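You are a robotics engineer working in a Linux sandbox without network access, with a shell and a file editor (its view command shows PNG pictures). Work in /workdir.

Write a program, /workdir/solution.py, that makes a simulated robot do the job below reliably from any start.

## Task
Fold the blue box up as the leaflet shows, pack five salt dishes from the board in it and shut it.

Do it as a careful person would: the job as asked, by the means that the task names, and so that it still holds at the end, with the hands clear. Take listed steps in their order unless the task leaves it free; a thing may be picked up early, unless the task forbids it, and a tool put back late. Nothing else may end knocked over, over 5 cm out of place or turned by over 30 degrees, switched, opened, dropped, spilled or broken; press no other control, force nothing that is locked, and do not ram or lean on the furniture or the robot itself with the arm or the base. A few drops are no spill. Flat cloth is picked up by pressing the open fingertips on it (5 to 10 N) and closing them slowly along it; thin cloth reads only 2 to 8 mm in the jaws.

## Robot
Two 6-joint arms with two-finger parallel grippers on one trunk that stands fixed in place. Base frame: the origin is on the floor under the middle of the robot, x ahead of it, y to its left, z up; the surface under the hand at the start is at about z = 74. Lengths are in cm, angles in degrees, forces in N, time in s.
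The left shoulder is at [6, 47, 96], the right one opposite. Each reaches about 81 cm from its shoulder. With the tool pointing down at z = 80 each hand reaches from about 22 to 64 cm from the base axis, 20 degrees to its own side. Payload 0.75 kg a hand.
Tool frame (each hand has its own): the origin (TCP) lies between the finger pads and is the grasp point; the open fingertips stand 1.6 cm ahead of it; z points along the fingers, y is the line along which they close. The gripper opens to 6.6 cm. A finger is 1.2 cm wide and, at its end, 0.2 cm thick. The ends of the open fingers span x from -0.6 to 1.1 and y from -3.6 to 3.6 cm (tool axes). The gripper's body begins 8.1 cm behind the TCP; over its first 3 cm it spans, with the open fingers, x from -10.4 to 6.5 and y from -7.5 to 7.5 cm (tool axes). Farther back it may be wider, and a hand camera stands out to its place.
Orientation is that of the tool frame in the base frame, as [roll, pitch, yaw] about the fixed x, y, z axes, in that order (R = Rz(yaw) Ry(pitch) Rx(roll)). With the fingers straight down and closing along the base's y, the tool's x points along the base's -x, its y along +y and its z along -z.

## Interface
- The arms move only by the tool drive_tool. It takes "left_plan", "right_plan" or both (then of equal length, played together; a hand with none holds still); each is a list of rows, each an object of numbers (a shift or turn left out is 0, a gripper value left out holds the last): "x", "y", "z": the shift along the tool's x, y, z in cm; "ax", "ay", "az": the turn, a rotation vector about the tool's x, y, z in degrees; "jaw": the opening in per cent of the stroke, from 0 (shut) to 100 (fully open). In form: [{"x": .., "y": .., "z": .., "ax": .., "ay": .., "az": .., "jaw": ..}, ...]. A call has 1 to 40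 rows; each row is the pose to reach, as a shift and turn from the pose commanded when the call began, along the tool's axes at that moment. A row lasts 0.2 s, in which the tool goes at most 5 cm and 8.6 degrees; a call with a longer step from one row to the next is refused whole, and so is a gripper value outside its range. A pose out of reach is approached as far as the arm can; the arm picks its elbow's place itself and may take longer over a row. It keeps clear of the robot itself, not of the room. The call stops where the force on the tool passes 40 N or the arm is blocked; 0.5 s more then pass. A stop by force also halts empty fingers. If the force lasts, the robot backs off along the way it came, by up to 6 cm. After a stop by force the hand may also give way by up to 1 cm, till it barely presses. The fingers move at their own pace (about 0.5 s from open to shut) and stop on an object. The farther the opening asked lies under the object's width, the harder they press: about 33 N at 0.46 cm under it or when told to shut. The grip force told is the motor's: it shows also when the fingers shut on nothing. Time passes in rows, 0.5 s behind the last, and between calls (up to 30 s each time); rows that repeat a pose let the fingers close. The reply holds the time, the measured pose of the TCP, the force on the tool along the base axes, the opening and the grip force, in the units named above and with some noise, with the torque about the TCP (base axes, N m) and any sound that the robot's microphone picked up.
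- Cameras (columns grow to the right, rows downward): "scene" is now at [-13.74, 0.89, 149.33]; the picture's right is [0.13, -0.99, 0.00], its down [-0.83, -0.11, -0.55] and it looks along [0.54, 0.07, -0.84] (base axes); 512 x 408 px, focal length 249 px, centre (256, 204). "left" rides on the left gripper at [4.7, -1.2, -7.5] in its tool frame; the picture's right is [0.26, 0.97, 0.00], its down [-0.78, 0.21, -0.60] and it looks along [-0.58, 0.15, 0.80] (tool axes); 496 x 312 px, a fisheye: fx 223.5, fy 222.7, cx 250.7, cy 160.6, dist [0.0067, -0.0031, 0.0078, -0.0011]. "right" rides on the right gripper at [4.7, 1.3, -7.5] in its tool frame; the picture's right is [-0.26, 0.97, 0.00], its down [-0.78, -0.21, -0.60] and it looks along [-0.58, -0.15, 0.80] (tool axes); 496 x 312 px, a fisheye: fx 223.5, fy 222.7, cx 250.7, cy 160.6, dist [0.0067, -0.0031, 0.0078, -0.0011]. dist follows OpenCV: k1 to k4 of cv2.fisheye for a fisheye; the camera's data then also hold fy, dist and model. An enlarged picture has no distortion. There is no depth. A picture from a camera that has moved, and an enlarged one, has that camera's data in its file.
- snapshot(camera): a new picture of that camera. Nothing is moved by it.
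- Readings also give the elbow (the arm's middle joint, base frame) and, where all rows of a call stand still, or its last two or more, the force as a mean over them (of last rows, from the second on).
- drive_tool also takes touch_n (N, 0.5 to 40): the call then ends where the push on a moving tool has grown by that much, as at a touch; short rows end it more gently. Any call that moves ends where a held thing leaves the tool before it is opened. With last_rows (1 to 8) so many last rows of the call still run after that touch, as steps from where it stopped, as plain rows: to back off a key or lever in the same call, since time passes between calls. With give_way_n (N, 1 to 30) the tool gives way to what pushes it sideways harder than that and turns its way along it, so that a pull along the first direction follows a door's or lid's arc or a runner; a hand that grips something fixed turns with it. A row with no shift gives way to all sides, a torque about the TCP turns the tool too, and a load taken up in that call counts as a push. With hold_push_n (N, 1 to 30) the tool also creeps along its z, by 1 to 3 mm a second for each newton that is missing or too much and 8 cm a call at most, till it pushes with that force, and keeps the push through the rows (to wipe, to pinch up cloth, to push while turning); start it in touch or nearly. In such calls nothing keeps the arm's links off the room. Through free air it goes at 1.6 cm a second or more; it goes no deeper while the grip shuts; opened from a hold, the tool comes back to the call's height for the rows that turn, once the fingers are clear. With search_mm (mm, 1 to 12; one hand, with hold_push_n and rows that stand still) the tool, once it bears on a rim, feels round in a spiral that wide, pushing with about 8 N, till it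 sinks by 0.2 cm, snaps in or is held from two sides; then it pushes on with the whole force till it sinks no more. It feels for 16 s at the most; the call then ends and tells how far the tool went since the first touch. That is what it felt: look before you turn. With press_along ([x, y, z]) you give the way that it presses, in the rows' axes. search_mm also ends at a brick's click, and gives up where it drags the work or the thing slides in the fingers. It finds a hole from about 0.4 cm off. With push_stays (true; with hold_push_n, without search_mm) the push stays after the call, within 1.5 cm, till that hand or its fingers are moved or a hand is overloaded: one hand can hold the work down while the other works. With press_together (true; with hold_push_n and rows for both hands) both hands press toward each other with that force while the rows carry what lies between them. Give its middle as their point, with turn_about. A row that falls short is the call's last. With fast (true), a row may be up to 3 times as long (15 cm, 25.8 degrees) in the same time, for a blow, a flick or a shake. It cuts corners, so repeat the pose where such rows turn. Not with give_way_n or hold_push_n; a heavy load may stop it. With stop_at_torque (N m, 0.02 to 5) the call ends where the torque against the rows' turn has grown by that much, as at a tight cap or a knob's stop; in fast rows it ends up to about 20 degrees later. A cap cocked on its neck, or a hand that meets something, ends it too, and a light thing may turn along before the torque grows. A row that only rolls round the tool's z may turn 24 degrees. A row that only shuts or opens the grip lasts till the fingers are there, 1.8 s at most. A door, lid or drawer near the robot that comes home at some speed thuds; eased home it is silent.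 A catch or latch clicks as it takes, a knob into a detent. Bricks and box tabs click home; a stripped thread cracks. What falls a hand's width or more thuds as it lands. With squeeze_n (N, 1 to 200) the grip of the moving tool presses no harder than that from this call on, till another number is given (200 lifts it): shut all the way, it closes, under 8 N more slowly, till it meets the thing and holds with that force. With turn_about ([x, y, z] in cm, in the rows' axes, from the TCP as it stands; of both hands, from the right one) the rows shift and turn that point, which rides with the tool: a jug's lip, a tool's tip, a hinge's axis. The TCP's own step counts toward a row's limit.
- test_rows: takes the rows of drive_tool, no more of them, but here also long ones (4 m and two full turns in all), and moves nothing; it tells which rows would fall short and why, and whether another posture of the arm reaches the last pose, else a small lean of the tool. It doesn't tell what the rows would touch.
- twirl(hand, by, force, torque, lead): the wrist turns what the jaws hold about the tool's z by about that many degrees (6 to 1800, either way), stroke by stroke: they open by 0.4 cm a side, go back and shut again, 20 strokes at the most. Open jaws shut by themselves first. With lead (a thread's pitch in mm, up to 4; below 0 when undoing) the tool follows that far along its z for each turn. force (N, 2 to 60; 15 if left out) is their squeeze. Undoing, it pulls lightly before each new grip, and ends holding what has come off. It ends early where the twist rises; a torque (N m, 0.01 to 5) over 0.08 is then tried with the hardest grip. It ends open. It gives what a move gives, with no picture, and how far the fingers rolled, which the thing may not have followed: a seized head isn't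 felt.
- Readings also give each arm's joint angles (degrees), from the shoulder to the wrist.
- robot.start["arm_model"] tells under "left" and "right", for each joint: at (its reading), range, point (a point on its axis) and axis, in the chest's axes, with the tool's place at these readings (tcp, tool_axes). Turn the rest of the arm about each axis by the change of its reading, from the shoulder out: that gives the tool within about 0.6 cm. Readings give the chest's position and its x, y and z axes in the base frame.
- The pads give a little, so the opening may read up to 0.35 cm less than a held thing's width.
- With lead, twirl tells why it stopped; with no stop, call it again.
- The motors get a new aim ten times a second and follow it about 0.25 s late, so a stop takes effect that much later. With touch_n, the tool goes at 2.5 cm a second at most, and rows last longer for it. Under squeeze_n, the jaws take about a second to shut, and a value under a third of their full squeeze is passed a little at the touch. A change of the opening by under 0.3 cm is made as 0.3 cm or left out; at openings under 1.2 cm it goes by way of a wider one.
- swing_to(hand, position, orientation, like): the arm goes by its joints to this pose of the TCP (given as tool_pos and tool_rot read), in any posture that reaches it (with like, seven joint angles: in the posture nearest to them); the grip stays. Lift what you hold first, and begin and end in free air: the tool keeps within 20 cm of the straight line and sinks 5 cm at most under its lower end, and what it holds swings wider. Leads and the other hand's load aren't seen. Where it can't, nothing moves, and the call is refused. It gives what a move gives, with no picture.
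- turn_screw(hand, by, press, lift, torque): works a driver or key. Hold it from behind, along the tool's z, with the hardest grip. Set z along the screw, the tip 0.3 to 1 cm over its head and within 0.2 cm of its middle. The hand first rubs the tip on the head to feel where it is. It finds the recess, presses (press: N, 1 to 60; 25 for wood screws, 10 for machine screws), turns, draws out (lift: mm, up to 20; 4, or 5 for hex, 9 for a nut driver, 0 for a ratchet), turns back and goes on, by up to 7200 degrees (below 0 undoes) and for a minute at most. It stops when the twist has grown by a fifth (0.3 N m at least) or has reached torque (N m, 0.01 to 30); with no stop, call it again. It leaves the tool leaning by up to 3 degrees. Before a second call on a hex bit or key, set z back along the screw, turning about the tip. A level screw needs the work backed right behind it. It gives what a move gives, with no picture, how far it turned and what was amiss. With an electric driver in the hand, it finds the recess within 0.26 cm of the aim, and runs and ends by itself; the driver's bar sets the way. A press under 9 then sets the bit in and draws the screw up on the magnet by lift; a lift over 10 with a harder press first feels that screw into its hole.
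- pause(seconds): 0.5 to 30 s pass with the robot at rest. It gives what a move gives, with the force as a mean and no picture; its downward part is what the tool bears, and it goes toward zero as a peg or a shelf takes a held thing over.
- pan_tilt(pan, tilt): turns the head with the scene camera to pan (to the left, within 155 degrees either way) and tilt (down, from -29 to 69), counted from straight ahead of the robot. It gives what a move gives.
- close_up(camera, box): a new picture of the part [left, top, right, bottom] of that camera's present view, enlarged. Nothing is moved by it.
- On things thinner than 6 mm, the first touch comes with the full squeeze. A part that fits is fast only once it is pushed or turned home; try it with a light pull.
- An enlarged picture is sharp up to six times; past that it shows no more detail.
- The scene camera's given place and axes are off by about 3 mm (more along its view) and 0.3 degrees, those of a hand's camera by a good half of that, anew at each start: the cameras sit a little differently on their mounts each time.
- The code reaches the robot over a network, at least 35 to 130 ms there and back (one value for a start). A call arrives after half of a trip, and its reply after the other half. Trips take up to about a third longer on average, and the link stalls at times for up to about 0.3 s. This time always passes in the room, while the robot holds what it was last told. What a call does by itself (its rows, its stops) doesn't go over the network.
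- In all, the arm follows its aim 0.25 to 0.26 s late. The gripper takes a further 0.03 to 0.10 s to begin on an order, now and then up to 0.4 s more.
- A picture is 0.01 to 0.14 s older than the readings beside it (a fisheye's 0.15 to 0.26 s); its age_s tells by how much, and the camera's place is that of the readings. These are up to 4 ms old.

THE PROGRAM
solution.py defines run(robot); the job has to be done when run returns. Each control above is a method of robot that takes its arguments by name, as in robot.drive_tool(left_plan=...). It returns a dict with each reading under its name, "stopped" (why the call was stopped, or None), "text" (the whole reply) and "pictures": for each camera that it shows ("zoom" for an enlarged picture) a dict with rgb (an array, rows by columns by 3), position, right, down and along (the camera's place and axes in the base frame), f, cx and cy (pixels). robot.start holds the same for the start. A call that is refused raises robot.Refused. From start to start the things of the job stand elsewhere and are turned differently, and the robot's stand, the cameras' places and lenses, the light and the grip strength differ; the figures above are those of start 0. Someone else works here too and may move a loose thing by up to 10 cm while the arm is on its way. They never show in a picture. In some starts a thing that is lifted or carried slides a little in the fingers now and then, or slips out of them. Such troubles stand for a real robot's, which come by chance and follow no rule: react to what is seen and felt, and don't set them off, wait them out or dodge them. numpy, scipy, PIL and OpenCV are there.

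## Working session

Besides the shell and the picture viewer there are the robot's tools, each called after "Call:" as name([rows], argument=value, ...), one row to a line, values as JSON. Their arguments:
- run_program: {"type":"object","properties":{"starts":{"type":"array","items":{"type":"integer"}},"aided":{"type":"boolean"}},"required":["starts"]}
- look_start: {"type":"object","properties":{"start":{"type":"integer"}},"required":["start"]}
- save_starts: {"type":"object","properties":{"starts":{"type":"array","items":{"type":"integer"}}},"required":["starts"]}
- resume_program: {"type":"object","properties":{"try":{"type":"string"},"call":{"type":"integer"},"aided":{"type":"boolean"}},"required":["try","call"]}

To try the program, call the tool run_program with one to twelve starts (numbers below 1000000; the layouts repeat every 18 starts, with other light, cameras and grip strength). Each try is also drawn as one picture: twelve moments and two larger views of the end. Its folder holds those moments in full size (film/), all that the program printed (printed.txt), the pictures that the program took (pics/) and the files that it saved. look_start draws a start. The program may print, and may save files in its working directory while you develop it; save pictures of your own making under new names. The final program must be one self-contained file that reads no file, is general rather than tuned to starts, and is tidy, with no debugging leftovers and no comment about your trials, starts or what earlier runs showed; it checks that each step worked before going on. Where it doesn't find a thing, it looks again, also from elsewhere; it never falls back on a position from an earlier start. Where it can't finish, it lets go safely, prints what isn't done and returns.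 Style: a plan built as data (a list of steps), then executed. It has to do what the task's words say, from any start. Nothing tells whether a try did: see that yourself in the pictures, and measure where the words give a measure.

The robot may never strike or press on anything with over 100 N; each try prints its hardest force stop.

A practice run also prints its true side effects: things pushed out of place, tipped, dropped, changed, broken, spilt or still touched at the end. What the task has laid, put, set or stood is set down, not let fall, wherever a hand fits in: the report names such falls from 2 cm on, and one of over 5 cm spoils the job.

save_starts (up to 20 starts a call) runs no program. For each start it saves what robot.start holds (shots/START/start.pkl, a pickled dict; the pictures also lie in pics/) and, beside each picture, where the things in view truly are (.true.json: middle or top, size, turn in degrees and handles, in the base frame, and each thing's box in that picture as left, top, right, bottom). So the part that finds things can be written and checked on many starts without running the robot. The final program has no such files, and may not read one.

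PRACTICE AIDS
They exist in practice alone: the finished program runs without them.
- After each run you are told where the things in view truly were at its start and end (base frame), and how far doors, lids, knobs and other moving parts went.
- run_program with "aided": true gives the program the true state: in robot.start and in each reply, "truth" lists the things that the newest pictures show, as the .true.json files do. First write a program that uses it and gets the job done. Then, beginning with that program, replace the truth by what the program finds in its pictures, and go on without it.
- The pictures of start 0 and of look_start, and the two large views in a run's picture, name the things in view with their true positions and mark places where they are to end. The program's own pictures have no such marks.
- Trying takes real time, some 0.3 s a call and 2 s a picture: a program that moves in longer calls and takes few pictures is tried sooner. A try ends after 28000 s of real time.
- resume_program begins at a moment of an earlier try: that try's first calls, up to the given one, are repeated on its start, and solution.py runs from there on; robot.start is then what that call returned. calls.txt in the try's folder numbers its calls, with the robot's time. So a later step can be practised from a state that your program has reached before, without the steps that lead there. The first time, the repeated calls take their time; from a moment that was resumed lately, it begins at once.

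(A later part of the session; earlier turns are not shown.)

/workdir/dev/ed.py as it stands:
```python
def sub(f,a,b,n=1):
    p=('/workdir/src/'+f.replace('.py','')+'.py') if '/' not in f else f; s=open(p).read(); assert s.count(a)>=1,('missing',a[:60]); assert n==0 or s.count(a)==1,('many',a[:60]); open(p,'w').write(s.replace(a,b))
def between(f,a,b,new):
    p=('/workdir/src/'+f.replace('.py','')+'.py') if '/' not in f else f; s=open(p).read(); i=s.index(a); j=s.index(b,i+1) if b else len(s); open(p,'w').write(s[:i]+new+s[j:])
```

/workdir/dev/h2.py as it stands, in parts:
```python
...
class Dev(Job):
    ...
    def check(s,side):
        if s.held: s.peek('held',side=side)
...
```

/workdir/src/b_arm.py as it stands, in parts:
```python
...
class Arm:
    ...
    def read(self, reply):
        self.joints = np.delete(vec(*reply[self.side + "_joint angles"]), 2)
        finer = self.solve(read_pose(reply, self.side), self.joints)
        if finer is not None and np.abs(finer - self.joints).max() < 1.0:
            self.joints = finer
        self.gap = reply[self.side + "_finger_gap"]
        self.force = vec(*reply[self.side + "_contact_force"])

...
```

```bash
cd /workdir; cat src/g_folds.py
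```

```text
FLAP = ("front", "top", "inner")
# x and z of the fingertip on the inner wall and the hand's bank, to lever the tabs along the floor and to stroke them down
LEVERING = ((-4.1, 0.5, 22), (-4.4, 0.55, 30), (-4.75, 0.65, 37), (-5.1, 0.8, 40), (-5.5, 1.0, 41))
ROCKING = ((-5.4, 1.9, 2), (-5.45, 1.1, 32))


def settled(held):
    """The angle to which a crease springs back after it was held for some seconds."""
    return 0.635 * held - 7


class Folder(Surveyor):
    """The folds of the leaflet."""

    def floor_spots(self, side, xs, nearest):
        """Places on the floor for a holding hand, from `nearest` back toward its own side."""
        s = SIGN[side]
        return [(x, y) for y in np.arange(nearest, 9.1 * s, 1.5 * s) for x in xs]

    def drag(self, poses):
        """Slide the flat blank to a new place under two fingertips, which cannot turn it."""
        def slide(heading, lean):
            press = self.pressing(3.0, 0, heading, lean, 0, STROKE, [self.box], ("floor",))
            hold = inverse(self.box.pose) @ press.work[0].pose
            ways = [Way(pose @ hold, STROKE, box=Box(pose, self.box.angles)) for pose in poses]
            return press._replace(work=ways, leave=[self.above(ways[-1])])

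        self.park("left")
        stroke = slide(*self.choose("right", slide, product((0, 30, 60, -30), (0, 12, 24))))
        self.press("right", stroke, 8.0)
        pulls = 3.0 * unit(np.diff(np.array(poses)[:, :3, 3], axis=0)) - 8.0 * Z_AXIS
        self.go("right", [way._replace(force=pull) for way, pull in zip(stroke.work[1:], pulls)], speed=4, mode=PRESSING)
        self.holding["right"], self.box = None, stroke.work[-1].box
        self.go("right", stroke.leave, mode=PRESSING)

    def side_grip(self, x, lean):
        """The frame, in the box's axes, of fingers on both faces of the right side wall."""
        return inverse(self.box.pose) @ self.box.frames()["right side"] @ frame(
            rot((90, 0, 0)) @ hand(0, lean), (x, -HALF_Y - 1.2, CARD / 2))

    def carry(self, poses):
        """Take the box by a standing wall and slide it to a new place."""
        rolled = self.box.angles["inner"] > 70

        def slide(along, lean):
            grip = frame(hand(90, lean), (0.3 - HALF_X, along, 1.4)) if rolled else self.side_grip(along, lean)

            def way(pose, gap=0.0, back=0.0):
                return Way(pose @ grip @ frame(p=(0, 0, -back)), gap, box=Box(pose, self.box.angles))

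            over, off = way(self.box.pose, 2.8, 3.8), way(poses[-1], 2.8, 3.8)
            return Stroke([self.above(over, 8), over, way(self.box.pose, 2.8)],
                          [way(pose) for pose in poses],
                          [way(poses[-1], 2.8), off, self.above(off, 8)],
                          FLAP + ("right front ear",) if rolled else ("right side", "floor"))

        self.park("left")
        variants = product((-3, -7, 2), (5, 15, -5)) if rolled else product((0, 2), (0, -12, 12))
        self.perform("right", slide, self.choose("right", slide, variants), 0.5)
        self.box = Box(poses[-1], self.box.angles)

    def peel_side(self):
        """Slide a fingertip along the table against the right side's edge, and lift the edge by friction."""
        name = "right side"

        def edge(bank, x, lean, level=0.05):
            R = self.box.hand(0, lean, bank)

            def way(angle, off, up=0.0, push=0.0, down=0.0):
                box = self.box.folded({name: angle})
                panel = box.frames()[name]
                point = apply(panel, (x, -SIDE_TOP - off, level)) + up * Z_AXIS
                return Way(frame(R, point + R[:, 1] * STROKE / 2), STROKE, push * panel[:3, 1] - down * Z_AXIS, box)

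            return Stroke([self.above(way(0, 0.5)), way(0, 0.5, 0.7)],
                          [way(0, 0.5), way(0, 0.5, down=5), way(0, 0.5, down=1.5), way(0, 0, down=1.5),
                           way(0, -0.05, push=4, down=1.5), way(3, -0.08, push=4.5), way(7, -0.08, push=7)]
                          + [way(angle, -0.1, push=8) for angle in range(14, 43, 7)],
                          [way(42, 0), way(42, 1.3), self.above(way(42, 1.3), 5)],
                          (name, "right front ear", "right back ear"))

        variant = self.choose("right", edge, product((10, 13), (0, 3, -3), (0, -10, 10)))
        self.hold_for("right", edge(*variant), self.floor_spots("left", (0,), -1.0))
        stroke = self.begin("right", edge, variant)
        landed = self.go("right", stroke.work[:2], speed=2, mode=PRESSING)[2]
        stroke = edge(*variant, 0.06 + np.clip(landed, -0.25, 0.3))
        self.go("right", stroke.work[2:5], speed=1, mode=PRESSING)
        self.go("right", stroke.work[5:], speed=1.3, mode=PRESSING)
        self.wait(3)
        self.check("right")
        self.go("right", stroke.leave, speed=5, mode=PRESSING)

    def fold_side(self, side, peak=171, wait=8):
        """Bend a side wall well past where it is to stand, since it springs back."""
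        s, name = SIGN[side], side + " side"

        def overbend(out, bank, heading, x, gap=2.4):
            R, start = self.box.hand(heading, 0, -s * bank), self.box.angles[name]

            def way(angle, off=0.0):
                return self.finger_way(self.box.folded({name: angle}), name, (x, s * (HALF_Y + 3.0)), R, s, gap, off)

            first = way(start, 0.4)
            first = first._replace(pose=shifted(first.pose, out * s * self.box.pose[:3, 1]))
            back = [way(angle) for angle in np.linspace(peak, 0.58 * peak, 6)[1:]] + [way(0.5 * peak, 0.8)]
            return Stroke([self.above(first), first],
                          [way(start, 0.3)] + [way(t) for t in np.r_[start + 5:min(peak, 120):9, 120:peak:2, peak]],
                          back + [self.above(back[-1])], (name, side + " front ear", side + " back ear"))

        variant = self.choose(side, overbend, product((1.5, 1.05), (30, 24, 36), (0, -12, 12), (0, -3, 3)))
        self.hold_for(side, overbend(*variant), self.floor_spots(OTHER[side], (0,), 1.0 * s))
        self.perform(side, overbend, variant, wait)

    def fold_ear(self, side, end):
        """Pinch an ear from above and swing it in by the wrist, well past square."""
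        s, e, name = SIGN[side], {"front": -1, "back": 1}[end], f"{side} {end} ear"

        def ear(peak, lean, heading):
            start, wall = self.box.angles[name], self.box.angles[side + " side"]
            spot, turn = (e * (EAR_X + 2.8), s * (HALF_Y + 2.0), CARD / 2), rot((-90 * s, 0, 0)) @ hand(heading, lean)

            def way(angle, gap=0.0):
                share = np.interp(angle - max(start, 0), (0, 30), (0, 1)) * (gap == 0)
                box = self.box.folded({name: angle, side + " side": wall + share * (90.5 - wall)})
                panel = box.frames()[name]
                return Way(frame(panel[:3, :3] @ turn, apply(panel, spot)), gap, -3.0 * share * Z_AXIS, box)

            around, done = way(start, 3.0), way(settled(peak), 2.0)
            return Stroke([self.above(around, 7.5), self.above(around, 4.8), around],
                          [way(t) for t in np.r_[start:peak:7, peak]],
                          [way(t) for t in np.linspace(peak, settled(peak), 7)[1:]] + [done, self.above(done, 7.5)],
                          (name, side + " side"))

        peaks = (152, 144) if self.box.angles[name] > 40 else (152, 144, 125, 100)
        variant = self.choose("right", ear, product(peaks, (0, -12, 12), (0, 180)), enough=0.65)
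        if side == "right":
            self.hold_for("right", ear(*variant), self.floor_spots("left", (0,), 3.0))
        else:
            self.park("left")
        self.perform("right", ear, variant, 7)

    def pin_for(self, stroke, name, spots):
        """The left hand's shut fingertips hold a panel on the table, close to its crease."""
        other = arm_cloud(self.arms["right"], all_ways(stroke))
        boxes = [way.box for way in stroke.work[::-3]]

        def pin(spot, turn, lean, bank):
            heading = self.bearing("left", self.box.at(*spot, 0)) + turn
            return self.pressing(*spot, heading, lean, bank, 0.0, boxes, (name, "floor"))

        variant = self.choose("left", pin, product(spots, (0, -25, 25, -50), (12, 24, 36), (0, 12, -12)), other)
        self.press("left", pin(*variant), 16.0)

    def crease_by_lever(self, name):
        """Start a crease of the floor: the left hand pins the panel, the right one lifts the floor by the right side."""
        x, share, pins = {"left side": (2.5, 1.0, [(x, HALF_Y + 1.2) for x in (2, 0, 4)]),
                          "front": (2.8, 0.6, [(-HALF_X - 1.2, y) for y in (1, 4, 6, 9, 11)])}[name]

        def lever(angle, lean):
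            grip = self.side_grip(x, -lean)

            def way(tip, gap=0.0):
                box = self.box.tipped(name, tip)
                R = (self.box.tipped(name, share * tip).pose @ grip)[:3, :3]
                return Way(frame(R, box.at(*grip[:3, 3])), gap, box=box)

            around = way(0, 2.5)
            over = around._replace(pose=around.pose @ frame(p=(0, 0, -3.8)))
            return Stroke([self.above(over, 9), over, around], [way(t) for t in np.linspace(0, angle, 9)],
                          [around, over, self.above(over, 9)], ("right side", "floor"))

        variant = self.choose("right", lever, product((50, 44), (15, 5, -5, 25) if share < 1 else (0, -12, 12)))
        self.pin_for(lever(*variant), name, pins)
        stroke = self.begin("right", lever, variant, speed=6)
        self.pinch("right", stroke.work[0])
        self.go("right", stroke.work[1:], speed=6, mode=LOADED)
        self.wait(6)
        self.check("right")
        self.go("right", stroke.work[:3:-1], speed=10, mode=LOADED)
        self.let_go("left")
        self.go("right", stroke.work[3::-1], speed=8, mode=LOADED)
        self.go("right", stroke.leave, mode=PRESSING)

    def lifting(self, wall, name, spot, reach, gives, R, touched):
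        """A finger goes under a flap from the right and pushes a wall up against the ears."""
        start = self.box.angles[wall]

        def way(t, off=0.0):
            box = self.box.folded({wall: start + t * (90 - start)})
            box = box.folded({flap: box.angles[flap] + t * give for flap, give in gives.items()})
            return self.finger_way(box, name, spot, R, -1, off=off)

        def beside(way):
            return way._replace(pose=shifted(way.pose, -(spot[1] + reach + 1.3) * self.box.pose[:3, 1]))

        first, back = way(0, 0.3), [way(t) for t in (0.85, 0.7, 0.55)] + [way(0.4, 0.3)]
        return Stroke([self.above(beside(first), 9), beside(first)], [first] + [way(t) for t in np.linspace(0.08, 1, 10)],
                      back + [beside(back[-1]), self.above(beside(back[-1]), 11)], touched)

    def raise_front(self):
        def under_flap(x, heading, bank, lean):
            return self.lifting("front", "inner", (x, -11.3), 12.6, {"top": 7, "inner": 5},
                                self.box.hand(heading, lean, bank), FLAP)

        variant = self.choose("right", under_flap, [(x, heading, *tilt) for x, heading, tilt in product(
            (-12.4, -11.5), (10, 25, 40), ((30, 0), (30, -12), (40, -12), (40, -24)))])
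        self.hold_for("right", under_flap(*variant), self.floor_spots("left", (4.5, 2.5, 0.5), 3.0), ("back",))
        self.perform("right", under_flap, variant, 5)

    def straddling(self, pose, spare, box):
        """From a frame with shut fingers inside the front wall, the way with the other finger `spare` before it."""
        local = inverse(box.pose) @ pose
        wall = apply(inverse(local), [(-HALF_X - CARD / 2, local[1, 3], z) for z in (min(WALL, local[2, 3]), WALL + 0.2)])
        gap = (wall[:, 1] + 0.096 * np.minimum(wall[:, 2], 0)).max() + spare
        return Way(pose @ frame(p=(0, gap / 2, 0)), gap, box=box)

    def roll_front(self):
        """One finger rolls the inner wall over the ears until its tabs meet the floor. A pinch that leans over
        more and more levers them along to their slots, and rocking the pinch strokes them down until they click."""
        def roll(turn, y, lean):
            front, top, inner = [self.box.angles[name] for name in FLAP]
            curled = front + top + inner > 120
            top, inner = (0.58 * (top + inner), 0.42 * (top + inner)) if curled else (top, inner)
            shapes = [(front, top, inner, 0, 2.9), (90, top + 6, inner + 4, -18, 3.2),
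                      (91, max(45, top + 8), max(8, inner + 6), -18 - 6 * curled, 2.7), (90, 85, max(15, inner + 12), -3, 2.8),
                      (89, 97, max(35, inner + 12), 12, 3.2), (89, 97, 54, 20, 3.7)]

            def way(t):
                *angles, bank, along = [np.interp(t, range(len(shapes)), values) for values in zip(*shapes)]
                box = self.box.folded(dict(zip(FLAP, angles)))
                R = box.hand(np.interp(t, (2.5, 4), (102, 90)), lean, bank)
                pose = self.finger_way(box, "inner", (-TOP_END - along, y), R, -1, 0.0).pose
                if t < 3 and not curled:
                    gap = np.interp(t, (0.5, 2.25), (0, way(3).gap))
                    return Way(pose @ frame(p=(0, gap / 2, 0)), gap, box=box)
                return self.straddling(pose, np.interp(t, (3.5, 5), (-0.6 if curled else 0.7, 0.4)), box)

            def raising(t, off=0.0):
                box = self.box.folded(dict(zip(FLAP, (front + t * (88 - front), top, inner))))
                return self.finger_way(box, "front", (-HALF_X - 3.2, y), box.hand(102, lean, -8 - 18 * t), 1, STROKE, off)

            def rolled(x, z, bank, spare=0.0):
                box = self.box.folded(dict(zip(FLAP, (90, 80, 100))))
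                return self.straddling(frame(box.hand(90, lean, bank), box.at(x, y, z)), spare, box)

            if curled:
                first, lead = raising(0, 0.8), [raising(t, -0.6 * t) for t in np.linspace(0, 1, 5)]
                lead += [way(t) for t in np.linspace(2, 2.75, 4)]
            else:
                edge, crease = apply(inverse(self.box.pose) @ self.box.frames()["inner"], [(-INNER_END, y, 0), (-TOP_END, y, 0)])
                before = self.box.at(min(edge[0], crease[0]) - 1.5, y, edge[2] - 1.4)
                first = Way(frame(self.box.hand(90, lean, 10), before), 0.0, box=self.box)
                lead = [way(t) for t in np.linspace(0.25, 2.75, 11)]
            opened = rolled(-4.6, 1.8, 3, 0.8)
            return flipped(Stroke([self.above(first, 11), first],
                                  lead + [way(t) for t in np.linspace(3, 5, 9)] + [rolled(*place) for place in LEVERING + ROCKING],
                                  [rolled(-5.2, 1.5, 32, 0.3), opened, self.above(opened, 10)], FLAP + ("right front ear",)), turn)

        variant = self.choose("right", roll, product((180, 0), (-7.0,), (-12, -5, -20, 5)), enough=0.8)
        self.hold_for("right", roll(*variant), self.floor_spots("left", (6.3, 4.5), 3.0), ("back", "lid"), 20.0)
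        stroke = self.begin("right", roll, variant)
        *rolling, low = stroke.work[:-len(LEVERING + ROCKING)]
        pinches = stroke.work[-len(LEVERING + ROCKING):]
        self.heard, self.box = "", self.box.folded(dict(zip(FLAP, (52, 48, 20))))
        for k in range(0,len(rolling),2):   #DBG
            self.go("right", rolling[k:k+2], speed=4, mode=LOADED); self.check("right")   #DBG
        self.go("right", rolling[-1:], speed=4, mode=LOADED, settle=1)
        self.go("right", [low._replace(force=-4 * Z_AXIS)], speed=2, mode=PRESSING)
        self.check("right")
        for way in pinches[:len(LEVERING)]:
            self.go("right", [Way(way.pose, 0.0, -3 * Z_AXIS)], speed=3, mode=PRESSING, dwell=3)
            self.check("right")
        at_slots = self.arms["right"].gap < pinches[len(LEVERING) - 1].gap + 0.4
        for way in pinches[len(LEVERING):] * 3:
            if at_slots and "click" not in self.heard:
                self.go("right", [Way(way.pose, 0.0)], speed=1.5, mode=PRESSING, dwell=3)
                self.check("right")
        self.go("right", stroke.leave, speed=6, mode=PRESSING)
        if "click" not in self.heard:
            raise Blocked("the tabs do not click into their slots")

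    def crease_back(self):
        """Start the back wall's crease: take the box by its front wall and tip it over that crease."""
        def tipping(angle, y, lean):
            def way(tip, gap=0.0):
                box = self.box.tipped("back", tip)
                return Way(box.pose @ frame(hand(90, lean, np.interp(tip, (0, 12), (0, 6))), (-HALF_X + 0.3, y, 1.2)),
                           gap, box=box)

            around = way(0, 3.0)
            return Stroke([self.above(around, 8), self.above(around, 5), around],
                          [way(t) for t in np.linspace(0, angle, 11)], [around, self.above(around, 8)],
                          FLAP + ("right front ear", "floor"))

        self.park("left")
        variant = self.choose("right", tipping, product((48, 42, 36), (-4, -8), (5, 15, -5)))
        stroke = self.begin("right", tipping, variant, speed=6)
        self.pinch("right", stroke.work[0])
        self.go("right", stroke.work[1:], speed=6, mode=LOADED)
        self.wait(6)
        self.check("right")
        self.go("right", stroke.work[-2::-1], speed=8, mode=LOADED)
        self.go("right", stroke.leave, mode=PRESSING)

    def gripping(self, box, name, spot, slant=0.0, gap=0.0, down=0.0):
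        """The fingers on both faces of a panel of the lid, pointing toward the back wall."""
        panel = box.frames()[name]
        return Way(frame(panel[:3, :3] @ rot_y(90) @ hand(90, 0, slant), apply(panel, (*spot, CARD / 2))),
                   gap, -down * Z_AXIS, box)

    def raise_back(self):
        """Pinch the lid's end and swing it up until the back wall meets the ears, then on over the box,
        so that afterwards the lid stands upright by itself."""
        back, lid, depth = self.box.angles["back"], self.box.angles["lid"], 5.3

        def swing(peak, tilt, y, turn):
            def way(back, lid, slant=0.0, spare=0.0):
                gap = max(0.0, depth * (sind(-slant) - 0.096 * cosd(slant))) + 2 * spare
                way = self.gripping(self.box.folded({"back": back, "lid": lid}), "lid", (TUCK_END - depth, y), slant, gap)
                return way._replace(pose=way.pose @ frame(p=(0, spare - gap / 2, 0)))

            slant = min(0.0, back + lid + tilt - 90)
            around, done = way(back, lid, slant, 1.0), way(48, settled(peak), 0, 1.3)
            behind = around._replace(pose=shifted(around.pose, (depth + 1) * around.box.frames()["lid"][:3, 0]))
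            return flipped(Stroke([self.above(behind, 12), behind, around],
                                  [way(angle, lid) for angle in np.linspace(back - slant, 90, 8)]
                                  + [way(90, angle, -5) for angle in np.linspace(lid + 6, peak, 9)],
                                  [way(90 - 42 * t, peak + t * (settled(peak) - peak)) for t in np.linspace(0.15, 1, 7)]
                                  + [done, self.above(done, 20)], ("lid", "tuck")), turn)

        self.park("left")
        variant = self.choose("right", swing, product((68, 62), (60, 50, 40), (-2, -6, 3), (0, 180)), enough=0.6)
        self.perform("right", swing, variant, 8, speed=5)

    def fold_wing(self, side):
        """Pinch a wing of the lid from above and swing it in by the wrist."""
        s, name = SIGN[side], side + " wing"

        def swing(tilt, turn, peak=164):
            start, back = self.box.angles[name], self.box.angles["back"]

            def way(angle, gap=0.0):
                share = np.interp(angle - start, (0, 40), (0, 1))
                box = self.box.folded({name: angle, "back": back + 10 * share * (gap == 0), "tuck": min(0.0, 150 - 1.3 * angle)})
                way = self.gripping(box, name, (18.8, s * 14.8), 0, gap)
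                return way._replace(pose=way.pose @ frame(rot_y(s * np.interp(angle, (70, 125), (tilt, 30)))))

            def over(way, up, before=0.0):
                return way._replace(pose=shifted(way.pose, way.box.frames()["lid"][:3, :3] @ (up, 0, before)))

            around, done = way(start, 3.0), way(settled(peak), 2.0)
            return flipped(Stroke([over(around, 2.5, 5 * cosd(min(start, 90)) + 2), over(around, 2.5), around],
                                  [way(t) for t in np.r_[start:peak:7, peak]],
                                  [way(t) for t in np.linspace(peak, settled(peak), 7)[1:]] + [done, over(done, 2.5), over(done, 3, 4)],
                                  (name, "tuck", "lid")), turn)

        variant = self.choose("right", swing, product((30, 20, 10, 0), (90 - 90 * s, 90 + 90 * s)), enough=0.6)
        self.lean_on_front(swing(*variant))
        self.perform("right", swing, variant, 8)

    def lean_on_front(self, stroke):
        """The left hand's shut fingers press on the top of the front wall."""
        other = arm_cloud(self.arms["right"], all_ways(stroke)[::2] + stroke.work[-1:])
        boxes = [way.box for way in stroke.work[::-4]]

        def rest(spin, y, lean, turn):
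            heading = self.bearing("left", self.box.at(-HALF_X, y, 0)) + turn
            return flipped(self.pressing(-HALF_X + 0.4 + 0.5 * cosd(heading), y, heading, lean, 0, 0.0, boxes, FLAP,
                                         WALL + 0.15), spin)

        self.press("left", rest(*self.choose("left", rest, product((0, 90, -90), (0, -5, 5, -9, 9), (25, 40), (0, -25, 25)), other)), 12.0)

    def fold_tuck(self):
        """Pinch the lid's front flap and turn it inward, drawing the lid back to give the hand room."""
        def turning(shape, y, lean, turn):
            peak, low = shape
            back, lid, start = [self.box.angles[name] for name in ("back", "lid", "tuck")]

            def way(angle, share, gap=0.0, lead=0.0):
                share = 1 + share * (low / (back + lid) - 1)
                box = self.box.folded({"back": share * back, "lid": share * lid, "tuck": angle})
                way = self.gripping(box, "tuck", (LID_END + 0.9, y), -lead, gap)
                return way._replace(pose=way.pose @ frame(rot_y(-lean)))

            around, done = way(start, 0, 2.6), way(settled(peak), 0.4, 2.2)
            over, off = [way._replace(pose=way.pose @ frame(p=(0, 0, -4))) for way in (around, done)]
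            return flipped(Stroke([self.above(over, 21), over, around],
                                  [way(start + t * (peak - start), t ** 2, 0, 5 * (t > 0)) for t in np.linspace(0, 1, 14)],
                                  [way(peak + t * (settled(peak) - peak), 1 - 0.6 * t) for t in np.linspace(0, 1, 7)[1:]]
                                  + [done, off], ("tuck", "lid")), turn)

        variant = self.choose("right", turning, product(((115, 45), (115, 35), (115, 25), (105, 25)), (4, -4), (0, 15), (0, 180)))
        self.lean_on_front(turning(*variant))
        self.perform("right", turning, variant, 6, speed=6)

    def lid_way(self, back, lid, lean, turn, off=0.0):
        """One finger on the lid's outer face, the other behind the back wall as soon as it gets there."""
        box = self.box.folded({"back": back, "lid": lid})
        spot = apply(inverse(box.pose) @ box.frames()["lid"], (BEND_X + 5.7, 0, -off))
        bank = min(58.0, np.degrees(np.arccos(np.clip((HALF_X + CARD / 2 - spot[0]) / STROKE, 0, 1))))
        R = hand(90, lean, bank)
        return Way(box.pose @ frame(R, spot - R[:, 1] * STROKE / 2) @ frame(rot_z(turn)), STROKE, box=box)

    def shut_lid(self):
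        """The right hand brings the lid down and backs the hinge. The left one keeps the box from sliding
        and guides the flap in, whose spring then holds the lid."""
        def lowering(lean, turn):
            shapes = list(np.linspace((31, 30), (90, 42), 9)) + [(90, 60), (90, 70)]
            first = self.lid_way(*shapes[0], lean, turn, 1.2)
            behind = first._replace(pose=first.pose @ frame(p=(0, 0, -3)))
            work = [self.lid_way(*shape, lean, turn) for shape in shapes]
            return Stroke([self.above(behind, 8), behind, first], work, [], ("lid", "back"))

        variant = self.choose("right", lowering, product((0, 15, -15), (0, 180)))
        other = arm_cloud(self.arms["right"], all_ways(lowering(*variant))[::2])

        def guiding(heading, y, spin, lean):
            def ways(*places):
                return [Way(frame(self.box.hand(heading, lean) @ rot_z(spin), self.box.at(x, y, z)), 0.0) for x, z in places]

            return Stroke(ways((-8.3, 7.5), (-7.6, 2.5), (-6.5, 2.5)),
                          ways((-8.3, 2.7), (-8.3, 6.9), (-6.9, 6.9), (-5.85, 6.5), (-5.15, 6.05), (-4.45, 5.9), (-4.7, 5.1)),
                          ways((-6.0, 5.3), (-7.6, 5.3), (-7.6, 2.5), (-6.5, 2.5)), ())

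        def lower(lid, backing, most):
            """Press harder until the finger has come down as far as that angle takes it; tells what is missing."""
            way = self.lid_way(90, lid, *variant)
            inward = way.box.frames()["lid"][:3, 2]
            for _ in range(4):
                force = push[0] * inward - backing * self.box.pose[:3, 0]
                missing = -self.go("right", [way._replace(force=force)], speed=2, mode=PRESSING) @ inward
                if missing < 0.12 or push[0] >= most:
                    break
                push[0] = min(most, push[0] + 1 + 5 * missing)
            self.note("lower", lid, round(missing, 2), round(push[0], 1))
            self.check("right")
            return missing

        posture = self.choose("left", guiding, product((15, 25, 5, -10), (0, -4, -8), (-90, 90), (45, 52)), other)
        guide = self.begin("left", guiding, posture, speed=5)
        work, sprung, push = self.begin("right", lowering, variant).work, self.box.angles, [2.0]
        work = [way._replace(force=-np.interp(way.box.angles["back"], (65, 90), (0, 5)) * self.box.pose[:3, 0]) for way in work]
        self.go("right", work[:6], speed=4, mode=LOADED)
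        self.go("right", work[6:9], speed=3, mode=PRESSING)
        for backing in (3, 6, 1):
            lower(60, backing, 2)
            if lower(70, 1, 10) < 0.5:
                break
            push[0] = 2.0
            self.go("right", [self.lid_way(88, 36, *variant), work[8]], speed=3, mode=PRESSING)
        else:
            raise Blocked("the lid's wings do not pass the ears")
        self.box = work[-1].box
        self.look()
        guide = guiding(*posture)
        self.go("left", guide.work[:3], speed=4, settle=1)
        self.go("left", guide.work[3:6], speed=3, settle=1)
        self.check("left")
        lower(75, 0, 12)
        self.go("left", guide.work[6:], speed=2, mode=LOADED)
        self.check("left")
        lower(80, 0, 12)
        self.go("left", guide.leave, speed=4)
        if lower(85, 0, 14) < 0.4:
            lower(91, 0, 14)
            self.wait(12)
        self.go("right", [self.above(self.lid_way(90, 90, *variant), 14)], speed=5, mode=PRESSING)
        self.go("left", guide.enter[::-1], mode=PRESSING)
        self.box = self.box.folded(dict(back=50, lid=46, tuck=sprung["tuck"]))
        self.wait(4)
```

```bash
cd /workdir; python3 - <<'EOF'
exec(open('/workdir/dev/ed.py').read())
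sub('g_folds','''        for k in range(0,len(rolling),2):   #DBG
            self.go("right", rolling[k:k+2], speed=4, mode=LOADED); self.check("right")   #DBG
        self.go("right", rolling[-1:], speed=4, mode=LOADED, settle=1)
''','''        self.go("right", rolling, speed=4, mode=LOADED, settle=1)
''')
sub('g_folds','''# x and z of the fingertip on the inner wall and the hand's bank, to lever the tabs along the floor and to stroke them down
''','''# x and z of the fingertip on the inner wall, and the hand's bank: to lever the tabs along, and to stroke them down
''')
EOF
grep -rn DBG src; cat src/i_plan.py src/h_pack.py
```

```text
# ---------------------------------------------------------------- the plan

FLAT_PLACE = Place(vec(34.0, -17.0, 0), vec(2, 2, 9), 1.6)
OPEN_PLACE = Place(vec(35.0, -17.0, 2), vec(2, 2, 9), 1.6)
FRONT_PLACE = Place(vec(35.8, -15.0, 8), vec(1, 3, 6), 1.0)
BACK_PLACE = Place(vec(35.5, -20.5, -66), vec(2, 3, 4), 1.5)
LID_PLACE = Place(vec(35.5, -13.5, -88), vec(1.5, 2, 6), 1.5)
PACK_PLACE = Place(vec(35.5, -14.0, -88), vec(1.5, 2, 6), 1.5)

# What a step is called, where the box must be for it, what does it, the angles it should leave, the measures it must,
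# how often it is tried again, and whether it is done even when the job has been given up.
Step = namedtuple("Step", "name place action expect need tries tidying", defaults=({}, {}, 4, False))


def side_step(side):
    return Step(f"stand the {side} side wall up", OPEN_PLACE, ("fold_side", side),
                {side + " side": 96, side + " front ear": -44, side + " back ear": -44}, {side + " side": (84, 115)})


def ear_step(side, end):
    name = f"{side} {end} ear"
    return Step(f"turn the {name} in", OPEN_PLACE, ("fold_ear", side, end), {name: 84, side + " side": 91}, {name: (79, 115)})


def wing_step(side):
    name = side + " wing"
    return Step(f"fold the lid's {name}", LID_PLACE, ("fold_wing", side), {name: 89}, {name: (83, 115)})


PLAN = [
    Step("push the board aside", None, ("push_board", "right", "board_aside"), need={"board_aside": (0, 2)}, tries=2),
    Step("lift the right side wall's edge", FLAT_PLACE, ("peel_side",), {"right side": 20}, {"right side": (11, 115)}),
    Step("raise the right side wall", FLAT_PLACE, ("fold_side", "right", 105, 3), {"right side": 58}, {"right side": (42, 115)}),
    Step("start the left side wall's crease", OPEN_PLACE, ("crease_by_lever", "left side"), {"left side": 20}, {"left side": (11, 115)}),
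    side_step("left"),
    side_step("right"),
    ear_step("right", "back"),
    ear_step("right", "front"),
    ear_step("left", "back"),
    ear_step("left", "front"),
    Step("start the front wall's crease", FRONT_PLACE, ("crease_by_lever", "front"), {"front": 21}, {"front": (11, 100)}),
    Step("raise the front wall", FRONT_PLACE, ("raise_front",), {"front": 48}, {"front": (38, 100)}),
    Step("roll the inner wall into its slots", FRONT_PLACE, ("roll_front",), dict(front=90, top=82, inner=98),
         dict(front=(84, 100), inner=(70, 115))),
    Step("start the back wall's crease", FRONT_PLACE, ("crease_back",), {"back": 17}, {"back": (9, 100)}),
    Step("raise the back wall", BACK_PLACE, ("raise_back",), dict(back=46, lid=33), dict(back=(32, 100), lid=(25, 70))),
    wing_step("right"),
    wing_step("left"),
    Step("fold the lid's flap", LID_PLACE, ("fold_tuck",), dict(back=31, lid=32, tuck=67), {"tuck": (48, 85)}),
    *[Step(f"pack dish {count}", PACK_PLACE, ("pack_dish",), need={"dishes": (count, DISH_COUNT)}, tries=6)
      for count in range(1, DISH_COUNT + 1)],
    Step("shut the lid", PACK_PLACE, ("shut_lid",), dict(back=88, lid=93, tuck=86), dict(back=(82, 96), lid=(85, 102))),
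    Step("push the board back", None, ("push_board", "left", "board_back"), need={"board_back": (0, 1)}, tidying=True),
]


class Job(Packer):
    """Carries the plan out."""

    place = None

    def measure(self, name):
        if name in self.box.angles:
            return self.box.angles[name]
        return len(self.packed) if name == "dishes" else np.linalg.norm(getattr(self, name)())

    def meets(self, need):
        return all(low <= self.measure(name) <= high for name, (low, high) in need.items())

    def bring_to(self, place, leeway):
        """Move the box to the best free place, unless it lies within some centimetres of it."""
        standing = self.box.angles["right side"] > 40
        for _ in range(3 if place else 0):
            poses = self.way_to(place, standing)
            distance, angle = apart(self.box.pose, poses[-1])
            if distance < leeway and angle < 3.5 * leeway:
                return
            (self.carry if standing else self.drag)(poses)
            self.look()
            leeway = 2.0

    def carry_out(self, step):
        leeway, reason = 2.0 if step.place is not self.place else 4.0, "it does not stay as it should"
        self.place, self.caution = step.place, 0.0
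        for _ in range(step.tries + 1):
            if self.meets(step.need):
                return
            expect = step.expect
            try:
                self.bring_to(step.place, leeway)
                getattr(self, step.action[0])(*step.action[1:])
            except (Moved, Cramped) as trouble:
                leeway, reason = 0.7, trouble
                self.note("trouble", trouble)
                continue
            except Blocked as trouble:
                reason, self.caution = trouble, self.caution + 0.3
                expect = {name: self.box.angles[name] for name in expect}
                self.note("trouble", trouble)
                for side in reversed(SIDES):
                    self.retreat(side)
            self.look(expect)
            if "dishes" in step.need:
                self.count_dishes()
        if not self.meets(step.need):
            raise Trouble(reason)

    def attempt(self, name, action, *arguments):
        """Whether something could be done; if not, the hands let go and the reason is told."""
        try:
            action(*arguments)
            return True
        except (Trouble, self.robot.Refused) as trouble:
            print(f"Could not {name}: {trouble}.")
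        for side in reversed(SIDES):
            with suppress(Trouble, self.robot.Refused):
                self.retreat(side)
        return False

    def work_through(self, plan):
        """Do the steps in their order. Once one has failed, only tidy up, and tell what is left."""
        if not (self.attempt("find the box", self.find_blank_and_calibrate) and self.attempt("find the dishes", self.survey)):
            return print("Nothing is done.")
        undone = []
        for step in plan:
            if (undone and not step.tidying) or not self.attempt(step.name, self.carry_out, step):
                undone.append(step.name)
        self.attempt("take the hands away", self.park_both)
        print("Not done: " + "; ".join(undone) if undone else "The box is folded, packed and shut.")


def run(robot):
    Job(robot).work_through(PLAN)
# ---------------------------------------------------------------- the dishes

SLOTS = [(2.9, 8.4), (2.9, 0.0), (2.9, -8.4), (-1.3, 4.2), (-1.3, -4.2)]
SPARE_SLOTS = list(product((2.9, 1.5, 0.0, -1.6), np.arange(-9.1, 9.2, 0.7)))
CARRY_HEIGHT = WALL + 2.4


class Packer(Folder):
    """Moves the dishes from the board into the box."""

    def dish_way(self, dish, heading, lean, gap):
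        R = hand(heading, lean)
        return Way(frame(R, dish + 1.7 * Z_AXIS + 0.8 * R[:, 2]), gap, box=self.box)

    def lifted(self, way, dish):
        return way._replace(pose=shifted(way.pose, (self.table + CARRY_HEIGHT - dish[2]) * Z_AXIS))

    def taking(self, dish, heading, lean):
        around, held = self.dish_way(dish, heading, lean, STROKE), self.dish_way(dish, heading, lean, 2 * DISH_RADIUS)
        over = self.above(around._replace(pose=around.pose @ frame(p=(0, 0, -4))), 8.5)
        return Stroke([over, self.above(around, 5), around], [held, self.lifted(held, dish)], [], ("floor",))

    def setting(self, start, target, heading, lean):
        held, free = self.dish_way(target, heading, lean, 2 * DISH_RADIUS), self.dish_way(target, heading, lean, 5.1)
        over = self.lifted(held, target)
        return Stroke([over._replace(pose=blend(start.pose, over.pose, t)) for t in np.linspace(0, 1, 9)[1:]], [held],
                      [free, self.above(free, 8.5)], ("floor",))

    def transfer_for(self, side, dish, target):
        """Lean and headings with which a hand can take a dish to a place, upright all the way; None if there are none."""
        self.take_stock(without=dish)

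        def headings(point, turns):
            way = point - self.arms[side].shoulder
            return [(np.degrees(np.arctan2(way[1], way[0])) + turn,) for turn in turns]

        for lean in (0, 14, 26, 34, 41):
            def take(heading):
                return self.taking(dish, heading, lean)

            def put(heading):
                return self.setting(take(first).work[-1], target, heading, lean)

            try:
                first, = self.choose(side, take, headings(dish, (0, 25, -25, 50, -50)), enough=0.6, least=0.4)
                last, = self.choose(side, put, headings(target, (0, -20, 20, -40, 40, -65, 65)), enough=0.6, least=0.4)
                return lean, first, last
            except Cramped:
                pass

    def transfer(self, side, dish, target, lean, first, last):
        """Move a dish to a place, given as a function since the box may shift meanwhile."""
        arm = self.arms[side]
        self.park(OTHER[side])
        self.take_stock()
        self.approach(side, self.taking(dish, first, lean).enter[0])
        seen = [each for each in self.dishes_in(self.hand_view(side)) if np.linalg.norm(each - dish) < 1.5]
        if not seen:
            raise Moved("a dish is not where it was seen")
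        take = self.taking(seen[0], first, lean)

        def move_held(ways, speed):
            self.note("gap", round(arm.gap, 2))
            if not 3.4 < arm.gap < 5.0:
                raise Blocked("a dish is not held")
            return self.go(side, [way._replace(gap=3.2) for way in ways], speed=speed, settle=1)

        def putting():
            return self.setting(take.work[-1], target(), last, lean)

        self.go(side, take.enter, speed=6, settle=1)
        self.go(side, [take.work[0]._replace(gap=3.2)], mode=PRESSING, dwell=3)
        try:
            move_held(take.work[1:], 4)
            move_held(putting().enter, 8)
            if not self.box_stays() or move_held(putting().enter[-1:] + putting().work, 4)[2] > 0.8:
                raise Blocked("a dish cannot be set down in its place")
        except Trouble:
            move_held([self.above(self.here(side), take.work[1].pose[2, 3] - self.table), *take.work[::-1]], 4)
            raise
        self.go(side, putting().leave[:1], mode=PRESSING, dwell=2)
        self.go(side, putting().leave[1:], speed=8)
        self.park(side)

    def free_slots(self):
        """Free places in the box: those of the pattern, then others, the roomiest first."""
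        def distance(slot):
            return min([np.linalg.norm(dish[:2] - slot) for dish in self.packed], default=np.inf)

        spare = sorted(SPARE_SLOTS, key=lambda slot: -min(distance(slot), 6.0))
        return [vec(*slot, CARD) for slot in SLOTS + spare if distance(slot) > 2 * DISH_RADIUS + 0.6]

    def relay_spots(self):
        """Free places on the board or the table that lie well for both arms, the best first."""
        taken, spots = cKDTree(np.r_[self.box.points()[0], self.loose][:, :2]), []
        for x, y in sorted(product(range(24, 46, 2), range(-4, 20, 2)), key=lambda p: np.hypot(p[0] - 30, 1.5 * p[1] - 3)):
            beyond = (np.abs(apply(inverse(self.board), (x, y, 0))[:2]) - BOARD_SIZE[:2] / 2).max()
            if taken.query((x, y))[0] > 6 and not -2.6 < beyond < 4:
                spots.append(vec(x, y, self.board[2, 3] if beyond < 0 else self.table))
        return spots

    def pack_dish(self):
        """Take one dish into the box; where neither hand reaches both, the left one first brings it nearer."""
        self.park_both()
        self.count_dishes()
        dishes = sorted(self.loose, key=lambda dish: np.linalg.norm(dish - self.arms["right"].shoulder))
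        for slot in self.free_slots()[:12]:
            for side, dish in product(SIDES, dishes):
                how = self.transfer_for(side, dish, self.box.at(*slot))
                if how:
                    return self.transfer(side, dish, lambda: self.box.at(*slot), *how)
            for spot in self.relay_spots()[:6]:
                if self.transfer_for("right", spot, self.box.at(*slot)):
                    for dish in dishes:
                        how = self.transfer_for("left", dish, spot)
                        if how:
                            return self.transfer("left", dish, lambda: spot, *how)
        raise Cramped("no hand reaches both a dish and a free place in the box")
```

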